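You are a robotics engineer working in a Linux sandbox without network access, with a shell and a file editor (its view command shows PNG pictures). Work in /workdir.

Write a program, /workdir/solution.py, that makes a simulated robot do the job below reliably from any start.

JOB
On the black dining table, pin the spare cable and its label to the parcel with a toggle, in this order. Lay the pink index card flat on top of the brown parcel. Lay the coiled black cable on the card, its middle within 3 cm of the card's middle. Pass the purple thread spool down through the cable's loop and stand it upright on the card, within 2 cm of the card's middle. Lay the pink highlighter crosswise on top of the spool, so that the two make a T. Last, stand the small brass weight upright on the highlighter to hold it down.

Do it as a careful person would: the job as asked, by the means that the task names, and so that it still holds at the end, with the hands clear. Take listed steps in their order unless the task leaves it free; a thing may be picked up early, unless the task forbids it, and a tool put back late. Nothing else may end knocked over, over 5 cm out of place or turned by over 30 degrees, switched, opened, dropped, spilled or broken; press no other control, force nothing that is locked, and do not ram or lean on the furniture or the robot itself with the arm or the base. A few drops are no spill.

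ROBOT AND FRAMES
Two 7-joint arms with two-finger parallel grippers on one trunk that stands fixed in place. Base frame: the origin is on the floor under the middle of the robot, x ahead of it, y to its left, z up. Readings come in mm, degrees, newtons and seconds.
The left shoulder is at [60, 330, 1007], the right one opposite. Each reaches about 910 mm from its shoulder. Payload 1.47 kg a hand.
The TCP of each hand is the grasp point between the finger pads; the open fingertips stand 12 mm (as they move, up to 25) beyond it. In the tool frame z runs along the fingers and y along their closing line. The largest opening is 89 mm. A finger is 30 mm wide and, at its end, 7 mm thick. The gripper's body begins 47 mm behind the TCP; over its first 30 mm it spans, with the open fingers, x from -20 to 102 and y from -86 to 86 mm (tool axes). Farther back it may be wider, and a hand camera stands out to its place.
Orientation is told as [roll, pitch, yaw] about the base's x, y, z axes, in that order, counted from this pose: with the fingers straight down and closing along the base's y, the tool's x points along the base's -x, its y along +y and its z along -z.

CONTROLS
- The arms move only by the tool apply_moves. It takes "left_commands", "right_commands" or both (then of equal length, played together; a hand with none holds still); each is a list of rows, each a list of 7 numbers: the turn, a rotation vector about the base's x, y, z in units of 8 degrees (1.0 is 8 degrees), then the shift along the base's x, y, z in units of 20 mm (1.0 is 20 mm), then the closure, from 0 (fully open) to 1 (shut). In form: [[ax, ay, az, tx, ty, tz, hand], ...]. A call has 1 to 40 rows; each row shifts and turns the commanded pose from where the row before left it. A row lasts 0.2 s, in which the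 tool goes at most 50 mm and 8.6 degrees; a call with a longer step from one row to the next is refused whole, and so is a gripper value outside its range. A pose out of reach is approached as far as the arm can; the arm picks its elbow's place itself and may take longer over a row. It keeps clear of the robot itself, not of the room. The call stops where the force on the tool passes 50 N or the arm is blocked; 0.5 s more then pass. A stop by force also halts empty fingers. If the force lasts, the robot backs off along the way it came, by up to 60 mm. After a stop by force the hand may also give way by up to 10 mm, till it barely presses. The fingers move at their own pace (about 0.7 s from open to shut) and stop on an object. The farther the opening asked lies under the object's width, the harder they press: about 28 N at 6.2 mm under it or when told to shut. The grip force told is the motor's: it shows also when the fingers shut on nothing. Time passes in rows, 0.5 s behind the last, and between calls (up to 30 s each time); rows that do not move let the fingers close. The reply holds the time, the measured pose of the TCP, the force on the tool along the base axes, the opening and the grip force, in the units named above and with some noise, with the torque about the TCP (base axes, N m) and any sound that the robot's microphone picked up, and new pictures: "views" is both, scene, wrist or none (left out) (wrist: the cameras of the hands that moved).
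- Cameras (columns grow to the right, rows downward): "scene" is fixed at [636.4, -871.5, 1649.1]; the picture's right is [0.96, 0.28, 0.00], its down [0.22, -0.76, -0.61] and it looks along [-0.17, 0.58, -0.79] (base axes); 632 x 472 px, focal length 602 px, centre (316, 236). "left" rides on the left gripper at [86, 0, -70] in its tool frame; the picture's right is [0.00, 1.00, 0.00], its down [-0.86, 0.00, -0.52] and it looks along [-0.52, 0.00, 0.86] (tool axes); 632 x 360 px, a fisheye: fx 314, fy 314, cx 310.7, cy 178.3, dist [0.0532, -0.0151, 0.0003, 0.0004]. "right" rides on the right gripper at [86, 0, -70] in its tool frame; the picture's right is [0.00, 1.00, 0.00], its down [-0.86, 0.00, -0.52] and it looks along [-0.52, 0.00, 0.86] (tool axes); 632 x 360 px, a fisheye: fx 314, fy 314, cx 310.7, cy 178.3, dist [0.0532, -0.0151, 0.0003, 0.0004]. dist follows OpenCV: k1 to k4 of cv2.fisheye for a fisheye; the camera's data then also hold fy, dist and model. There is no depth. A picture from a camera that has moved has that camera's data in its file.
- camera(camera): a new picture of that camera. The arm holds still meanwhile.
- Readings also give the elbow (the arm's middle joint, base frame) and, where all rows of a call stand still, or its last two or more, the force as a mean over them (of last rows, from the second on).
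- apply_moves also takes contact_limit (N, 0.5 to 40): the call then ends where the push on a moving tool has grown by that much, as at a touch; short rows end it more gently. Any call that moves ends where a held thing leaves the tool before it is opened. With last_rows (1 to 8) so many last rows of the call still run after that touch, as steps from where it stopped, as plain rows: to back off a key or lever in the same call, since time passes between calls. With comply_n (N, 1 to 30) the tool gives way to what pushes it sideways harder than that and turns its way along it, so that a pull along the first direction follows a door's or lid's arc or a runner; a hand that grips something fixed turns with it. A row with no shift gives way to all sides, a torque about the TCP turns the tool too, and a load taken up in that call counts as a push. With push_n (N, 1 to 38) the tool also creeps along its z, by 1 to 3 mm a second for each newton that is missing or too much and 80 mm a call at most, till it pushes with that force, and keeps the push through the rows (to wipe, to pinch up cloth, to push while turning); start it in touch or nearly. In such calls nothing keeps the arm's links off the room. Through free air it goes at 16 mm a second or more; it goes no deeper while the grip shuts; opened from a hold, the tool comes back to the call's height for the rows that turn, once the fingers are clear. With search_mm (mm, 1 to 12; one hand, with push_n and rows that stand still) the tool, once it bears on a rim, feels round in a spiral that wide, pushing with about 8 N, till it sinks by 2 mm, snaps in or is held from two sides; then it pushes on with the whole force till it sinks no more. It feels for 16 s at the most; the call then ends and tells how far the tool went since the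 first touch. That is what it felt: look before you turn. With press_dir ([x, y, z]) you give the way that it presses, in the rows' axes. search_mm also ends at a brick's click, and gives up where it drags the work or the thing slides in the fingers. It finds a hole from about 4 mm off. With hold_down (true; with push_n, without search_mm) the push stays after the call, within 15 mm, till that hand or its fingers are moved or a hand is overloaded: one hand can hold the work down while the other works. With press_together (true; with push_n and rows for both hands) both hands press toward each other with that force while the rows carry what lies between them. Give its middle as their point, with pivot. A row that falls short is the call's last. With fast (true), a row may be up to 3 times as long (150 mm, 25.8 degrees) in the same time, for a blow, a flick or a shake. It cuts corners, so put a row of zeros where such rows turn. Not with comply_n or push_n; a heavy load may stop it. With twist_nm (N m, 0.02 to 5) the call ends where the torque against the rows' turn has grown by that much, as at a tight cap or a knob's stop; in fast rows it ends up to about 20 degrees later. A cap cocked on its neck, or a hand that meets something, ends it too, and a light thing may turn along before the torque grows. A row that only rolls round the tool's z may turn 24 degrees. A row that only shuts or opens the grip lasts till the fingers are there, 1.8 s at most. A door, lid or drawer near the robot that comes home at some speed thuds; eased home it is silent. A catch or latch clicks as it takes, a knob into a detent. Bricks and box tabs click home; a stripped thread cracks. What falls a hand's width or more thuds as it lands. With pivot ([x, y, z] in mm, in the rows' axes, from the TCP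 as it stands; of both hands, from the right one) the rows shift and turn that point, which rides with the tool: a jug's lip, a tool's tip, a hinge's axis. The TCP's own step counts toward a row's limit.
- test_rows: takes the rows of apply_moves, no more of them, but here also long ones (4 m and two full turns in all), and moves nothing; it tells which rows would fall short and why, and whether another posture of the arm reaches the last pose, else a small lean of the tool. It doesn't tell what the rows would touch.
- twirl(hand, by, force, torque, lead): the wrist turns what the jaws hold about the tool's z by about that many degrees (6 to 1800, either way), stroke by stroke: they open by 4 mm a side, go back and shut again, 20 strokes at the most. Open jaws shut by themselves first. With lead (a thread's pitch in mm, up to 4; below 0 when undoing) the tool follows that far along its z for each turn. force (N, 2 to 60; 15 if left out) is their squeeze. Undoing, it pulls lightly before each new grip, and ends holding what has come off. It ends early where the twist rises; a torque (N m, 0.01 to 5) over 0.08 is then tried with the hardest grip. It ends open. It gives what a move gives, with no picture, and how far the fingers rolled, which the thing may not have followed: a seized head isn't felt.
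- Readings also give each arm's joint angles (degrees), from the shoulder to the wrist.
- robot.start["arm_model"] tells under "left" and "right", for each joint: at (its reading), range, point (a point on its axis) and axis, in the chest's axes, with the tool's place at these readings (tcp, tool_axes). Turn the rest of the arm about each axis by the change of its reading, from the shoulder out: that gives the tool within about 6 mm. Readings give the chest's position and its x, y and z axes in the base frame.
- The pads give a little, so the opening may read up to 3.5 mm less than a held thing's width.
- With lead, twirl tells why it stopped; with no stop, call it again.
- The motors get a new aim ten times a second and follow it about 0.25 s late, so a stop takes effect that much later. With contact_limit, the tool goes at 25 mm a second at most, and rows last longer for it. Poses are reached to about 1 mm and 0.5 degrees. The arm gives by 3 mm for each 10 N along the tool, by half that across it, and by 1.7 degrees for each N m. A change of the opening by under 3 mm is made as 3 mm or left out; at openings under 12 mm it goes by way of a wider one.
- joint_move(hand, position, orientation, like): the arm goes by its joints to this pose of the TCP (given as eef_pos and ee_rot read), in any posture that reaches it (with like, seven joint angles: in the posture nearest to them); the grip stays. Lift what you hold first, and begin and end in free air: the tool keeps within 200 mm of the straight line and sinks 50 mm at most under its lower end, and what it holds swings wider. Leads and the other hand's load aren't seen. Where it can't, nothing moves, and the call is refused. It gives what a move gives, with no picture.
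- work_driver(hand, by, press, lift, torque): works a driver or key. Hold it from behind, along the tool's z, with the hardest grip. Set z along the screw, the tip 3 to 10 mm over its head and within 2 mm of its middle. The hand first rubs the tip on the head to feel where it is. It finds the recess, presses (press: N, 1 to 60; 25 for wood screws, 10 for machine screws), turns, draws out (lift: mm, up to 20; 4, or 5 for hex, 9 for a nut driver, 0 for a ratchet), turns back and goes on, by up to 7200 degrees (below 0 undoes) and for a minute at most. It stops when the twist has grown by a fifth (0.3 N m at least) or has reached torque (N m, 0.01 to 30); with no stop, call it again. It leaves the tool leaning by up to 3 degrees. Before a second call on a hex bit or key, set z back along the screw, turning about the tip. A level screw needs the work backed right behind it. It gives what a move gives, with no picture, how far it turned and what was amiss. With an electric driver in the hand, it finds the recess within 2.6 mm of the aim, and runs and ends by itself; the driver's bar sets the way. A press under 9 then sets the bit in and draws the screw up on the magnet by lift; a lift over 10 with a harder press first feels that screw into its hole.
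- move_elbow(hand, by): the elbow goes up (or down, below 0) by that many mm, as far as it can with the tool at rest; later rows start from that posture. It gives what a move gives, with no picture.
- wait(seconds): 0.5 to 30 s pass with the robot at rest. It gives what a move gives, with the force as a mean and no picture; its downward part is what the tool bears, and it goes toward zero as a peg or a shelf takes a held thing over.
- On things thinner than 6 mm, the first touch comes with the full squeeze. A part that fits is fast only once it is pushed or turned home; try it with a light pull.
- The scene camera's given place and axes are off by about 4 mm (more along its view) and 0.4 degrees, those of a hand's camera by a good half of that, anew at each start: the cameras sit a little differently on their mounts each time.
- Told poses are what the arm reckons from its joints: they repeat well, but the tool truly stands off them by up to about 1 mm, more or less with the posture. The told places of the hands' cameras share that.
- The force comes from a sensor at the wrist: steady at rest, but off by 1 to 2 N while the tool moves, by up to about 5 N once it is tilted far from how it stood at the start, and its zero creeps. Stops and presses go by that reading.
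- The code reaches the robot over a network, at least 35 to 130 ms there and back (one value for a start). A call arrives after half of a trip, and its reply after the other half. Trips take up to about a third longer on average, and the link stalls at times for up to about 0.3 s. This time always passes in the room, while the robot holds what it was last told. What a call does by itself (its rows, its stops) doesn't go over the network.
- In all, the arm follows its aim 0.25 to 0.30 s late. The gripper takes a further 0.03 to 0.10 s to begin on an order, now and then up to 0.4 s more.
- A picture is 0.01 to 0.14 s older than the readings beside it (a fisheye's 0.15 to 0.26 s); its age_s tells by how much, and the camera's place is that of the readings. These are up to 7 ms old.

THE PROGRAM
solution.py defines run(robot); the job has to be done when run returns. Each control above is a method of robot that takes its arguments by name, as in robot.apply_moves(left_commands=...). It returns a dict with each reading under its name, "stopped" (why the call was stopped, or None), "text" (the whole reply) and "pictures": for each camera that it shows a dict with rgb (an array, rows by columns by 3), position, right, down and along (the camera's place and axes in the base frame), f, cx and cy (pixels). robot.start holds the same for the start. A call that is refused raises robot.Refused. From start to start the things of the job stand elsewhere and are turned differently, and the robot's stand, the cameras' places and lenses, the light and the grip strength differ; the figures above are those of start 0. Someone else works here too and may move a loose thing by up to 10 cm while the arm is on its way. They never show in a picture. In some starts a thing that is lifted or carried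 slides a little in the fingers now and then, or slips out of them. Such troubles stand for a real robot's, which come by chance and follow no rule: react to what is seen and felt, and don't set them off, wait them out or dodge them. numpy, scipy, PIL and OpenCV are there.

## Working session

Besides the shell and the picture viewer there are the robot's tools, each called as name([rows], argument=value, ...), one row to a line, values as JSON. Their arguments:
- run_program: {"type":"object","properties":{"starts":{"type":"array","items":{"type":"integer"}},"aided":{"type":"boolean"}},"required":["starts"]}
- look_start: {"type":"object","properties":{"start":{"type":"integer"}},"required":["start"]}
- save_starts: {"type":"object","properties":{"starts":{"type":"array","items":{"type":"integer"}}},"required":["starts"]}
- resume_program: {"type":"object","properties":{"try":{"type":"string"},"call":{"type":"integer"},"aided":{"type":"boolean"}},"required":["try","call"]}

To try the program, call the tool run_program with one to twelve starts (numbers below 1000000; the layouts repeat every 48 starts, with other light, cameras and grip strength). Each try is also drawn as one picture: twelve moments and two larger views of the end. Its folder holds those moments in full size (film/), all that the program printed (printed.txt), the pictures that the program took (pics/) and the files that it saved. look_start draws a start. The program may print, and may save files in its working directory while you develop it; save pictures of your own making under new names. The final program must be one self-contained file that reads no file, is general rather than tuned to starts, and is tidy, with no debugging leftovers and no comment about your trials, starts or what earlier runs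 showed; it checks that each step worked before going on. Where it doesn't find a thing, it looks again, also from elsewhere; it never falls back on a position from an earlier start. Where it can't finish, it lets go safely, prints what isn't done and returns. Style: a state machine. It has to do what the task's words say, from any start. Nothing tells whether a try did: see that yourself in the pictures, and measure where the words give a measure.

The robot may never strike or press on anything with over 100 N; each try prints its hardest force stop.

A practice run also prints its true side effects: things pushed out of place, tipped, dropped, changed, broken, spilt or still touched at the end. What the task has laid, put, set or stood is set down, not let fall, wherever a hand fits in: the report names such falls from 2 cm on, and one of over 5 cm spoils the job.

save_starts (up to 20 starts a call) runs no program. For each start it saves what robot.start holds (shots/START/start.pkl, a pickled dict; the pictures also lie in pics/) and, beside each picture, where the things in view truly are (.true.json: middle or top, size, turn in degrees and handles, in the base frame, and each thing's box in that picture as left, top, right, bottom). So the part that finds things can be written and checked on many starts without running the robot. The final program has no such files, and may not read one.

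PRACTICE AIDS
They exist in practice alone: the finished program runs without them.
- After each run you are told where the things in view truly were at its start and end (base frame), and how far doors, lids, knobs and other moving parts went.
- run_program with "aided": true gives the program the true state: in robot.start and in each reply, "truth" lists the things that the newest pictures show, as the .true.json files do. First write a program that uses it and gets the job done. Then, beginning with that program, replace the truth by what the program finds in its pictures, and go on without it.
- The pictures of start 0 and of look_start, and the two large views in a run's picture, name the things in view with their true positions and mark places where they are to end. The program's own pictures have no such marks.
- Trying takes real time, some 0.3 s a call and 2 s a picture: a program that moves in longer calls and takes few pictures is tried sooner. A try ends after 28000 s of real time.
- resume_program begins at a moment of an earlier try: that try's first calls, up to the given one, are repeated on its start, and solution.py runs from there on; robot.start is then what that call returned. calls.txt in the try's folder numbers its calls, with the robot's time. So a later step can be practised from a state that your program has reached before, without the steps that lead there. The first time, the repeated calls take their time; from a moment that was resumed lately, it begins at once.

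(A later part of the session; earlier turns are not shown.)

```bash
cd /workdir/dev; cat job.py
```

```text
# ---------------------------------------------------------------- the job

ORDER = (CARD, CABLE, SPOOL, PEN, WEIGHT)
SURVEY_ORDER = (PARCEL, CARD, MARKER, PEN, CABLE, SPOOL, WEIGHT)
ELBOW_UP = np.array([0.0, 0, 0, 90, 0, 60, 0])
SWING_HEIGHT = TABLE_TOP + 210
CABLE_MIDDLE = (19.5, -2.5, 0)


class State(enum.Enum):
    (SURVEY, LOCATE, SLIDE_CARD, PINCH_CARD, LAY_CARD, GRASP, SET_DOWN, BALANCE, CHECK, RECOVER, GIVE_UP,
     DONE) = range(12)


def sure_match(kind):
    return 0.35 if kind is CABLE else 0.55


class Job:
    """The state machine: each state is a method that returns the next one."""

    def __init__(self, robot):
        self.robot, self.arms, self.scene = robot, [Arm(robot, side) for side in SIDES], None
        self.done = []              # the things that have been seen to be in their places, in order
        self.errand = CARD          # the thing that is being handled
        self.blocker = None         # a thing that has to make way for the card
        self.card_path = []         # where the card is going to be slid
        self.arm, self.pinch, self.goal, self.pinched_at = None, None, None, None
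        self.pen_arm, self.pen_pose, self.trim = None, None, 0.0
        self.visits = Counter()

    def run(self):
        state = State.SURVEY
        while state is not State.DONE:
            self.visits[state, len(self.done)] += 1
            if self.visits[state, len(self.done)] > (6 if state in (State.RECOVER, State.BALANCE) else 24):
                state = State.GIVE_UP
            try:
                log(self, state)
                state = getattr(self, state.name.lower())()
            except (Trouble, self.robot.Refused) as trouble:
                print(f"{self.errand.name}: {trouble}")
                state = State.DONE if state is State.GIVE_UP else State.RECOVER
        left = [kind.name for kind in ORDER if kind not in self.done]
        print("Not in place: " + ", ".join(left) if left else "All five things are in place.")

    @property
    def things(self):
        return self.scene.things

    @property
    def wanted(self):
        return ORDER[len(self.done)]

    @property
    def pile(self):
        """What is thought to be on the parcel, rightly or not, from the bottom up."""
        return [kind for kind in ORDER if kind in self.things and self.things[kind].raised]

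    # Getting about

    def park(self, arm):
        if not arm.parked:
            self.go(arm, Pose([330, 1.35 * arm.chain.shoulder[1], 1060], leaning(0, CAMERA_TILT)))
            arm.parked = True

    def travel(self, arm, goal, then=(), by_joints=False):
        for other in self.arms:
            if other is not arm:
                self.park(other)
        self.go(arm, goal, then, by_joints)

    def go(self, arm, goal, then=(), by_joints=False):
        """Up, across and down to a pose, in a posture from which the arm can go on through the poses `then`."""
        def raised(pose, z):
            return Pose(at_height(pose.p, max(z, pose.p[2])), pose.R)

        passing = [arm.pose.toward(goal, share) for share in np.linspace(0, 1, 20)]
        height = max(pose.p[2] + self.scene.headroom(arm.outermost(pose)) for pose in passing)
        route = [raised(arm.pose, height), raised(goal, height), goal]
        if by_joints or not arm.can_follow([*route, *then]):
            last = then[-1] if then else goal
            posture = self.scene.posture(arm, last, round(float(arm.gap)))[1]
            safe = max(SWING_HEIGHT, height + 70)
            ends = [raised(pose, safe) + way(arm.bearing(pose.p)) * min(0, 690 - apart(pose.p, arm.chain.shoulder))
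                    for pose in (arm.pose, goal)]
            arm.move(route[0], ends[0], step=30)
            arm.swing(ends[1], ELBOW_UP if posture is None else posture)
            route = route[1:]
            if not arm.can_follow([*route, *then]):
                raise Trouble(f"the {arm.side} arm cannot get there")
        for pose in route:
            if np.linalg.norm(pose.p - arm.pose.p) > 2 or np.linalg.norm(arm.pose.turn_to(pose)) > 1:
                arm.move(pose, step=30 if arm.load else 45)

    # Looking

    def look_at(self, point, turned=0.0, distance=240.0):
        found = self.scene.viewpoint([arm for arm in self.arms if not arm.load], point, distance, turned)
        if not found:
            raise Trouble("no camera can get a view of that place")
        arm, pose = found
        self.travel(arm, pose)
        return arm.look()

    def vacancy(self, kind):
        """A test of where on the table a thing of this kind could be."""
        def allowed(points):
            free = (self.scene.table.clearance(points) < -3) & (self.scene.table.depth(points) < LAMP_DEPTH + 90)
            for other, thing in self.things.items():
                if other is not kind and not thing.raised:
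                    free &= thing.clearance(points) > min(kind.width / 2, 20) - 6
            return free
        return allowed

    def search_table(self, views, kinds):
        for kind in kinds:
            self.things.pop(kind, None)
        for kind in kinds:
            thing = search(views, kind, self.scene.table.front.out([260, 0, 0]), 560, 2.5, self.vacancy(kind))
            if thing.match > 0.6 * sure_match(kind):
                self.things[kind] = thing

    def refresh(self, view, kind, reach=14.0, strictness=1.0):
        """Measures a thing anew where it is thought to be; tells whether it is there."""
        known = self.things[kind]
        if kind is WEIGHT and known.raised:
            thing = brass_disc(view, known)
        else:
            thing = search([view], kind, known.p, reach, 1.0, yaw=known.yaw, swing=10)
        log_seen(self, thing, reach)
        if thing.match > strictness * sure_match(kind):
            self.things[kind] = thing
        return self.things[kind] is thing

    def seek(self, view, kind):
        """Searches for a thing around its last place, on the table and on the parcel; tells whether it is there."""
        finds = [search([view], kind, at_height(self.things[kind].p, TABLE_TOP), 130, 1.5, self.vacancy(kind))]
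        if kind in ORDER and PARCEL in self.things:
            base = self.things[CARD if CARD in self.done else PARCEL]
            finds.append(search([view], kind, at_height(base.p, base.top), 70, 1.5, lambda spots: base.clearance(spots) < 0))
        thing = max(finds, key=lambda find: find.match)
        log_seen(self, thing, 130)
        if thing.match > sure_match(kind):
            self.things[kind] = thing
        return self.things[kind] is thing

    def find(self, kind):
        """Looks at a thing from close by; if it is not there, looks from other sides, and then over the whole table."""
        for attempt in range(3):
            for turned in (0, 45) if kind in self.things else ():
                view = self.look_at(self.things[kind].p + UP * kind.level, turned)
                if self.refresh(view, kind) or self.seek(view, kind):
                    for other, thing in list(self.things.items()):
                        if other is not kind and not thing.raised and apart(thing.p, self.things[kind].p) < 150:
                            self.refresh(view, other)
                    return view
            if attempt < 2:
                spots = lattice([90, 260, 430], [-290, -100, 100, 290], [0]) + [40 * attempt, 30 * attempt, 0]
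                self.search_table([self.look_at(spot, 30 * attempt, 330) for spot in self.scene.table.front.out(spots)], [kind])
        raise Trouble(f"the {kind.name} is nowhere to be seen")

    def follow_pile(self, view):
        """Shifts the whole pile to where this view shows its card; returns the shift."""
        card = self.things[CARD]
        seen = search([view], CARD, card.p, 10, 1.0, yaw=card.yaw, swing=3)
        log_note(self, f"follow {seen.match:.2f} {np.round(seen.p - card.p, 1)}")
        shift = (seen.p - card.p) * (seen.match > 0.25)
        for kind in (PARCEL, *self.pile):
            self.things[kind].pose += shift
        return shift

    def study_load(self, arm):
        """Measures how the hand holds its load. The pads centre it, so what it seems to be off sideways is the camera's."""
        view, carried, sideways = arm.look(), arm.carried, arm.pose.R[:, 1]
        if not arm.holds(GRIPS[carried.kind]):
            raise Trouble("it has left the fingers")
        if carried.kind is WEIGHT:
            seen = brass_disc(view, carried)
        else:
            seen = search([view], carried.kind, carried.p, 12, 0.7, yaw=carried.yaw, swing=8)
        log_note(self, f"in hand {seen.match:.2f} {np.round(about(2, -tool_heading(arm.pose)) @ (seen.p - carried.p), 2)} {seen.yaw - carried.yaw:.1f} gap {arm.gap}")
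        if seen.match > 0.25:
            aside = (seen.p - carried.p) @ sideways
            if carried.kind is not CABLE:
                seen.pose = carried.pose + (seen.p - carried.p - aside * sideways)
            if carried.kind in (SPOOL, PEN) and abs(aside) < 6:
                arm.camera_error += aside
                view.pose += -aside * sideways
            arm.load.pose = arm.pose.inverse() @ seen.pose
        return view

    # Where things belong

    def in_place(self, kind):
        thing, card = self.things[kind], self.things[CARD]
        if kind is CARD:
            return apart(thing.p, self.things[PARCEL].p) < 20
        if kind is CABLE:
            return apart(thing.pose.out(CABLE_MIDDLE), card.p) < 26 and apart(thing.p, card.p) < 16
        if kind is SPOOL:
            return apart(thing.p, card.p) < 17 and apart(thing.p, self.things[CABLE].p) < 14
        support = self.things[SPOOL if kind is PEN else PEN]
        return apart(thing.p, support.p) < (10 if kind is PEN else 20) and abs(thing.p[2] - support.top) < 8

    def next_errand(self):
        """The thing to handle next: one that lies wrongly on the pile, one that has to be moved first, or the wanted one."""
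        if self.pile != self.done:
            return self.pile[-1]
        early = (kind for kind in ORDER[1:]
                 if not self.done and kind in self.things and hemmed_in(self.scene, self.arms, kind))
        return self.blocker or next(early, self.wanted)

    def pile_goals(self, arm, hold):
        """Where the thing that is wanted next may go on the pile."""
        card, kind = self.things[CARD], self.wanted
        if kind is CABLE:
            return [(cost + 15 * abs(goal.R[:, 0] @ card.pose.R[:, 1]), goal + goal.R[:, 0] * -6)
                    for cost, goal in facing(arm, hold, at_height(card.p, card.top))]
        if kind is SPOOL:
            loop = self.things[CABLE].p
            middle = loop + (card.p - loop) * min(0.5, 3 / (apart(card.p, loop) + 1e-6))
            return facing(arm, hold, at_height(middle, card.top))
        spool = self.things[SPOOL]
        if kind is PEN:
            weight = self.things.get(WEIGHT)
            relay = 60 * bool(weight and apart(weight.p, arm.chain.shoulder) > 800)
            return [(2 * cost + relay, goal) for cost, goal in facing(arm, hold, at_height(spool.p, spool.top))]
        pen = self.things[PEN]
        goal = Pose(pen.pose.out([pen.pose.into(spool.p)[0] / 2, 0, PEN.height]),
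                    about(2, tool_heading(self.pen_pose) - tool_heading(hold)))
        return [(np.linalg.norm((goal @ hold).turn_to(self.pen_pose)), goal)] if arm is self.pen_arm else []

    def table_goals(self, arm, hold):
        """Free places on the table that both arms reach."""
        spots = self.scene.free_spots(self.errand, [Thing(CARD, pose) for pose in self.card_path])
        costs = np.max([np.linalg.norm(spots - other.chain.shoulder, axis=1) for other in self.arms], 0) / 2
        return [(costs[i] + cost, goal) for i in np.argsort(costs)[:3]
                for cost, goal in facing(arm, hold, spots[i], (-30, 0, 30))]

    def let_go(self, arm):
        """Opens the hand where it is, and draws it up clear of the thing."""
        thing, grip = arm.carried, GRIPS[arm.load.kind]
        self.things[thing.kind] = standing(thing.kind, at_height(thing.p, self.goal.p[2]), thing.yaw)
        arm.load = None
        arm.set_gap(grip.release)
        if thing.kind in (PEN, WEIGHT):
            arm.set_gap(grip.opening)
        arm.move(arm.pose + UP * (thing.kind.height - grip.low + 14), step=8)

    # The states

    def survey(self):
        views = []
        for arm in self.arms if self.visits[State.SURVEY, 0] % 2 else self.arms[::-1]:
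            arm.set_gap(OPEN)
            arm.swing(with_camera_at(np.array([400, arm.chain.shoulder[1], 1200]), 0, 22), ELBOW_UP)
            views.append(arm.look())
        self.scene = Scene(Table(views))
        for arm in self.arms:
            side = np.sign(arm.chain.shoulder[1])
            for eye, lean in (([150, 250 * side, 400], 31), ([350, 190 * side, 320], 40)):
                arm.move(with_camera_at(self.scene.table.front.out(eye), 0, lean))
                views.append(arm.look())
            self.park(arm)
        self.scene.table = Table(views)
        self.search_table(views, SURVEY_ORDER)
        log_survey(self)
        self.find(PARCEL)
        return State.LOCATE

    def locate(self):
        self.errand, self.blocker = self.next_errand(), None
        view = self.find(self.errand)
        if self.errand is not CARD:
            return State.GRASP
        if self.things[CARD].raised:
            return State.SLIDE_CARD
        self.scene.table.refine(view, self.things[CARD].p)
        found = CardPlanner(self.scene, self.arms).pinch_here()
        if not found:
            return State.SLIDE_CARD
        self.arm, self.pinch = found
        return State.PINCH_CARD

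    def slide_card(self):
        card = self.things[CARD]
        if card.raised:
            end = Pose(at_height(self.things[PARCEL].p, card.p[2]), card.pose.R)
        else:
            end, blockers, self.card_path = CardPlanner(self.scene, self.arms).slide()
            if blockers:
                self.blocker = blockers[0]
                return State.LOCATE
        found = plan_slide(self.scene, self.arms, card, end)
        if not found:
            raise Trouble("neither hand can slide it from there")
        arm, hold = found
        start, shift = card.pose @ hold, end.p - card.p
        arm.set_gap(SLIDE_GAP)
        self.travel(arm, start + UP * 30, [start, end @ hold])
        arm.move(start + UP * 7, step=8)
        if not self.refresh(arm.look(), CARD, 10, strictness=0.4):
            return State.LOCATE
        over = arm.feel_down(start, limit=2)
        if over is None or over > 5:
            raise Trouble("the fingers did not come down on it")
        push = dict(push_n=SLIDE_PUSH, press_dir=[0, 0, -1])
        arm.play(arm.rows([arm.pose] * 5, 1), **push)
        finish = end @ hold + shift * min(0.15, 6 / (np.linalg.norm(shift) + 1e-6))  # the card lags a little
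        finish.p[2] = arm.pose.p[2]
        log_note(self, f"slide from {np.round(card.p)} {card.yaw:.0f} to {np.round(end.p)} {heading_of(end.R[:, 0]):.0f} over {over:.1f} lean {np.degrees(np.arccos(-start.R[2, 2])):.0f} h {tool_heading(start):.0f} {arm.side}")
        stopped = arm.play(arm.rows([finish], 6, 2), **push)
        arm.move(arm.pose + UP * 40, step=10)
        self.things[CARD] = Thing(CARD, end)
        if stopped:
            raise Trouble(f"the slide was stopped: {stopped}")
        return State.CHECK if card.raised else State.LOCATE

    def pinch_card(self):
        arm, grip = self.arm, GRIPS[CARD]
        self.pinched_at = above, before, pose = self.pinch.approach(self.things[CARD].pose)
        log_note(self, f"{arm.side} {self.pinch}")
        arm.set_gap(grip.opening)
        self.travel(arm, above, [before, pose], by_joints=True)
        if not self.refresh(arm.look(), CARD, 10, strictness=0.5):
            return State.LOCATE
        arm.move(before, step=20)
        arm.settle(before)
        stopped = arm.play(arm.rows([pose], 4), contact_limit=3)
        if not stopped:
            arm.set_gap(grip.squeeze)
        log_note(self, f"gap {arm.gap} {stopped}")
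        if not arm.holds(grip):
            arm.set_gap(grip.opening)
            arm.move(before, above, step=20)
            raise Trouble("the fingers did not get hold of its side")
        arm.load, self.card_path = Thing(CARD, self.pinch.hold.inverse()), []
        del self.things[CARD]
        arm.move(arm.pose + UP * 30, step=8)
        return State.LAY_CARD

    def lay_card(self):
        arm, parcel = self.arm, self.things[PARCEL]
        cost, turn, pitch = plan_laying(self.scene, arm, self.pinch)
        if not np.isfinite(cost):
            raise Trouble("the parcel is out of this hand's reach")
        on_parcel = Pose(UP * PARCEL.height, about(2, turn))
        path = self.pinch.laying(parcel.pose @ on_parcel, parcel, pitch)
        self.travel(arm, path[0] + UP * HOVER, path)
        view = arm.look()
        if not self.refresh(view, PARCEL, 12, strictness=0.6):
            if not self.seek(view, PARCEL):
                self.find(PARCEL)
            return State.LAY_CARD
        if not arm.holds(GRIPS[CARD]):
            raise Trouble("it has left the fingers")
        parcel = self.things[PARCEL]
        path = self.pinch.laying(parcel.pose @ on_parcel, parcel, pitch)
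        arm.settle(path[0] + UP * HOVER)
        over = arm.feel_down(path[0], beyond=3)
        log_note(self, f"over {over} gap {arm.gap} turn {turn} pitch {pitch}")
        arm.set_gap(GRIPS[CARD].release)
        arm.load, self.things[CARD] = None, Thing(CARD, parcel.pose @ on_parcel)
        arm.move(*path[1:], step=5)
        arm.move(path[-1] + UP * 40, step=15)
        return State.CHECK

    def grasp(self):
        kind = self.errand
        thing, grip = self.things[kind], GRIPS[kind]
        found = plan_carry(self.scene, self.arms, thing, self.pile_goals) if kind is self.wanted else None
        found = found or plan_carry(self.scene, self.arms, thing, self.table_goals)
        if not found:
            raise Trouble("neither hand can take it where it lies")
        arm, hold, self.goal = found
        self.arm, above = arm, UP * (kind.height - grip.low + 14)
        arm.set_gap(grip.opening)
        self.travel(arm, thing.pose @ hold + above, [thing.pose @ hold])
        if not self.refresh(arm.look(), kind, 10, strictness=0.6):
            return State.LOCATE
        pose = Pose(self.things[kind].p, self.things[kind].pose.R if kind.period else thing.pose.R) @ hold
        arm.settle(pose + above)
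        if arm.play(arm.rows([pose], 3), contact_limit=2.5) and arm.pose.p[2] > pose.p[2] + 3:
            raise Trouble("a finger met something on the way down")
        arm.set_gap(grip.squeeze)
        log_note(self, f"gap {arm.gap} err {np.round(arm.pose.p - pose.p, 1)} lean {np.degrees(np.arccos(-pose.R[2, 2])):.0f} heading {tool_heading(pose):.0f} {arm.side} to {np.round(self.goal.p)}")
        if not arm.holds(grip):
            raise Trouble("the fingers did not shut on it")
        arm.load = Thing(kind, (hold + UP * (arm.pose.p[2] - pose.p[2])).inverse())
        del self.things[kind]
        arm.move(arm.pose + UP * 20, step=8)
        return State.SET_DOWN

    def set_down(self):
        arm, kind = self.arm, self.errand
        on_pile = Thing(kind, self.goal).raised
        pose = self.goal @ arm.load.pose.inverse()
        self.travel(arm, pose + UP * HOVER, [pose])
        view = self.study_load(arm)
        if on_pile:
            self.goal += self.follow_pile(view)
        pose = self.goal @ arm.load.pose.inverse()
        arm.settle(pose + UP * HOVER)
        if on_pile and kind is WEIGHT:
            return State.BALANCE
        over = arm.feel_down(pose)
        log_note(self, f"over {over} err {np.round(about(2, -tool_heading(pose)) @ (arm.pose.p - pose.p), 2)}")
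        if over is None or on_pile and over > 12:
            raise Trouble("it does not come to rest at the right height")
        if kind is PEN and on_pile:
            arm.camera_error += self.miss(arm.look(), arm.carried)
            self.pen_arm, self.pen_pose, self.trim = arm, arm.pose, 0.0
            log_note(self, f"camera error {arm.camera_error:.2f}")
        self.let_go(arm)
        return State.CHECK if on_pile else State.LOCATE

    def miss(self, view, pen):
        """How far the pen's axis lies to the side of the middle between the fingers."""
        sideways = self.arm.pose.R[:, 1]
        centred = pen.pose + sideways * ((self.arm.pose.p - pen.p) @ sideways)
        return pen_offset(view, Thing(PEN, centred)) * np.sign(centred.R[:, 1] @ sideways)

    def balance(self):
        """Brings the weight right over the pen's axis and eases the grip; if it then leans, takes hold of it again."""
        arm, grip = self.arm, GRIPS[WEIGHT]
        pose = self.goal @ arm.load.pose.inverse()
        sideways = pose.R[:, 1]
        for tolerance in np.linspace(0.2, 0.5, 12):
            arm.move(pose + UP * 3, step=4)
            over = arm.feel_down(pose)
            if over is None:
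                raise Trouble("there is no highlighter under it")
            arm.play(arm.rows([arm.pose], 1))
            view = arm.look()
            miss = self.miss(view, self.things[PEN]) + self.trim
            log_note(self, f"miss {miss:.2f} over {over:.1f} hand vs pen pose {(arm.pose.p - self.pen_pose.p) @ sideways:.2f} aim {(arm.pose.p - pose.p) @ sideways:.2f}")
            pose += sideways * ((arm.pose.p - pose.p) @ sideways + miss) + UP * over
            if abs(miss) < tolerance:
                break
        held = brass_disc(view, arm.carried)
        arm.set_gap(grip.release)
        arm.rest(1.5)
        loose = brass_disc(arm.look(), arm.carried)
        lean = (loose.p - held.p) @ sideways
        log_note(self, f"lean {lean:.2f} m {held.match:.2f} {loose.match:.2f} gap {arm.gap}")
        self.goal = pose @ arm.load.pose
        if abs(lean) > 0.9:
            arm.set_gap(grip.squeeze)
            self.trim -= 0.35 * np.sign(lean)
            return State.BALANCE
        self.let_go(arm)
        return State.CHECK

    def check(self):
        """Looks at the pile, and counts as done what is seen to be in its place, from the bottom up."""
        for kind in self.pile[::-1]:
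            for turned in (0, 40):
                view = self.look_at(self.things[kind].p + UP * kind.level, turned, 210)
                if CARD in self.done:
                    self.follow_pile(view)
                if self.refresh(view, kind, 25, strictness=0.8):
                    break
            else:
                print(f"{kind.name}: it is not where it was put")
                self.things[kind].pose.p[2] = TABLE_TOP
                continue
            for lower in self.pile[:-1]:
                self.refresh(view, lower, strictness=1.2 if lower is SPOOL else 0.6)
            break
        rightly = itertools.takewhile(lambda pair: pair[0] is pair[1] and self.in_place(pair[0]), zip(ORDER, self.pile))
        self.done = [kind for kind, _ in rightly]
        log_check(self)
        if len(self.done) < len(ORDER):
            return State.LOCATE
        for arm in self.arms:
            self.park(arm)
        return State.DONE

    def recover(self):
        """Frees the hands: what they still hold goes on the table, what they have lost is looked for below them."""
        if not self.scene or PARCEL not in self.things:
            return State.SURVEY
        for arm in self.arms:
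            arm.rest(1.0)
            if arm.load and not arm.holds(GRIPS[arm.load.kind]):
                lost, arm.load = arm.carried, None
                self.things[lost.kind] = standing(lost.kind, at_height(lost.p, TABLE_TOP), lost.yaw)
            if not arm.load and not arm.parked and arm.gap < GRIPS[self.errand].opening - 3:
                arm.set_gap(GRIPS[self.errand].opening)
        if self.arm and self.arm.load:
            if self.errand is CARD:
                return State.LAY_CARD
            self.goal = self.spare_place(self.arm)
            return State.SET_DOWN
        return State.CHECK

    def spare_place(self, arm):
        hold = arm.load.pose.inverse()
        found = cheapest((cost + self.scene.posture(arm, goal @ hold, GRIPS[self.errand].opening)[0], goal)
                         for cost, goal in self.table_goals(arm, hold))
        if not found:
            raise Trouble("there is no free place for it on the table")
        return found[0]

    def give_up(self):
        """Puts down what a hand still holds, and draws the arms back."""
        arm = self.arm
        if arm and arm.load and self.errand is CARD:
            above, before, pose = self.pinched_at
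            self.travel(arm, pose + UP * 30, [pose, before, above])
            arm.move(pose, step=5)
            arm.set_gap(GRIPS[CARD].release)
            arm.load = None
            arm.move(before, above, step=10)
        elif arm and arm.load:
            self.goal = self.spare_place(arm)
            self.set_down()
        for arm in self.arms if self.scene else ():
            self.park(arm)
        return State.DONE


def run(robot):
    Job(robot).run()
```

```bash
cd /workdir/runs; for d in 017_start*; do echo == $d; grep -E "^[A-Z_]+ |swing|stop:|follow|!!|slide from" $d/log.txt | awk '{printf "%s %s %s|", $1,$2,($1=="follow"?$3:"")}' | cut -c1-1500; echo; done; grep -h "seen weight\|seen spool" 017_start*/log.txt | awk '{print $2,$3,$4}' | sort | uniq -c | awk '{printf "%s %s %s; ",$2,$3,$4}'
```

```text
== 017_start0
SURVEY index |swing to |swing to |LOCATE index |SLIDE_CARD index |slide from |LOCATE index |SLIDE_CARD index |slide from |LOCATE index |SLIDE_CARD index |slide from |LOCATE index |PINCH_CARD index |swing to |LAY_CARD index |LAY_CARD index |LAY_CARD index |CHECK index |LOCATE index |GRASP cable |SET_DOWN cable |follow 0.48 [|CHECK cable |follow 0.69 [-0.1|LOCATE cable |GRASP spool |SET_DOWN spool |follow 0.55 [-0.1|CHECK spool |follow 0.77 [-0.2|LOCATE spool |GRASP highlighter |SET_DOWN highlighter |follow 0.40 [-1.7|CHECK highlighter |follow 0.64 [|LOCATE highlighter |GRASP weight |SET_DOWN weight |stop: stopped |!! weight: |RECOVER weight |CHECK weight |follow 0.66 [|LOCATE weight |GRASP weight |!! weight: |RECOVER weight |CHECK weight |follow 0.65 [-0.2|LOCATE weight |GRASP weight |!! weight: |RECOVER weight |CHECK weight |follow 0.65 [-0.1|LOCATE weight |GRASP weight |!! weight: |RECOVER weight |CHECK weight |follow 0.64 [-0.2|LOCATE weight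 |GRASP weight |!! weight: |RECOVER weight |CHECK weight |follow 0.65 [|LOCATE weight |GRASP weight |!! weight: |RECOVER weight |CHECK weight |follow 0.65 [-0.2|LOCATE weight |GRASP weight |!! weight: |GIVE_UP weight |!! Not |

== 017_start13
SURVEY index |swing to |swing to |LOCATE index |GRASP weight |SET_DOWN weight |LOCATE weight |SLIDE_CARD index |LOCATE index |SLIDE_CARD index |slide from |LOCATE index |SLIDE_CARD index |slide from |LOCATE index |PINCH_CARD index |swing to |LAY_CARD index |CHECK index |LOCATE index |swing to |GRASP cable |SET_DOWN cable |follow 0.48 [|CHECK cable |follow 0.62 [-0.7|LOCATE cable |GRASP spool |SET_DOWN spool |follow 0.40 [-1.3|!! spool: |RECOVER spool |SET_DOWN spool |LOCATE spool |GRASP spool |SET_DOWN spool |follow 0.40 [|!! spool: |RECOVER spool |SET_DOWN spool |LOCATE spool |GRASP spool |SET_DOWN spool |follow 0.39 [|!! spool: |RECOVER spool |SET_DOWN spool |LOCATE spool |GRASP spool |SET_DOWN spool |follow 0.39 [|!! spool: |RECOVER spool |SET_DOWN spool |LOCATE spool |GRASP spool |SET_DOWN spool |stop: stopped |!! spool: |RECOVER spool |CHECK spool |follow 0.60 [0.6|LOCATE spool |GRASP spool |SET_DOWN spool |follow 0.39 [-2.|CHECK spool |follow 0.60 [0.4|LOCATE spool |GRASP highlighter |SET_DOWN highlighter |follow 0.25 [-2.|CHECK highlighter |follow 0.46 [|LOCATE highlighter |GRASP weight |SET_DOWN weight |follow 0.25 [-0.5|BALANCE weight |BALANCE weight |CHECK weight |follow 0.46 [0.4|!! All |

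== 017_start31
SURVEY index |swing to |swing to |LOCATE index |GRASP weight |SET_DOWN weight |stop: stopped |!! weight: |RECOVER weight |CHECK weight |LOCATE weight |SLIDE_CARD index |slide from |LOCATE index |SLIDE_CARD index |slide from |LOCATE index |PINCH_CARD index |swing to |LAY_CARD index |!! index |RECOVER index |LAY_CARD index |swing to |CHECK index |LOCATE index |GRASP cable |SET_DOWN cable |follow 0.53 [|CHECK cable |follow 0.73 [-0.7|LOCATE cable |GRASP spool |SET_DOWN spool |follow 0.53 [|CHECK spool |follow 0.74 [-0.5|LOCATE spool |GRASP highlighter |SET_DOWN highlighter |follow 0.29 [-2.|CHECK highlighter |follow 0.52 [|LOCATE highlighter |GRASP weight |SET_DOWN weight |follow 0.20 [-3.6|BALANCE weight |BALANCE weight |CHECK weight |follow 0.50 [-0.3|!! All |

== 017_start5
SURVEY index |swing to |swing to |LOCATE index |SLIDE_CARD index |slide from |LOCATE index |PINCH_CARD index |swing to |LAY_CARD index |CHECK index |LOCATE index |GRASP cable |SET_DOWN cable |follow 0.52 [2.3|CHECK cable |follow 0.68 [0.2|LOCATE cable |GRASP spool |SET_DOWN spool |follow 0.48 [-0.7|CHECK spool |follow 0.67 [-0.1|LOCATE spool |GRASP highlighter |SET_DOWN highlighter |follow 0.36 [|CHECK highlighter |follow 0.53 [-0.8|LOCATE highlighter |GRASP weight |SET_DOWN weight |LOCATE weight |GRASP weight |SET_DOWN weight |follow 0.40 [|BALANCE weight |CHECK weight |follow 0.51 [-0.5|!! All |

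spool r10 m0.84; spool r10 m0.85; spool r10 m0.86; spool r10 m0.88; spool r10 m0.89; spool r10 m0.90; spool r130 m0.85; spool r14 m0.01; spool r14 m0.16; spool r14 m0.28; spool r14 m0.30; spool r14 m0.35; spool r14 m0.36; spool r14 m0.38; spool r14 m0.39; spool r14 m0.40; spool r14 m0.42; spool r14 m0.86; spool r14 m0.93; spool r14 m0.94; spool r14 m0.95; spool r25 m0.91; spool r25 m0.92; spool r25 m0.93; weight r10 m0.52; weight r10 m0.53; weight r10 m0.54; weight r10 m0.55; weight r10 m0.74; weight r10 m0.78; weight r10 m0.79; weight r10 m0.81; weight r10 m0.82; weight r10 m0.83; weight r130 m0.49; weight r130 m0.57; weight r130 m0.59; weight r130 m0.73; weight r14 m0.00; weight r14 m0.01; weight r14 m0.05; weight r14 m0.35; weight r14 m0.45; weight r14 m0.50; weight r14 m0.55; weight r14 m0.57; weight r14 m0.58; weight r14 m0.59; weight r14 m0.74; weight r14 m0.77; weight r14 m0.78; weight r14 m0.79; weight r14 m0.80; weight r14 m0.81; weight r14 m0.82; weight r14 m0.85; weight r14 m0.86; weight r14 m0.88; weight r25 m0.57; weight r25 m0.67; 
```

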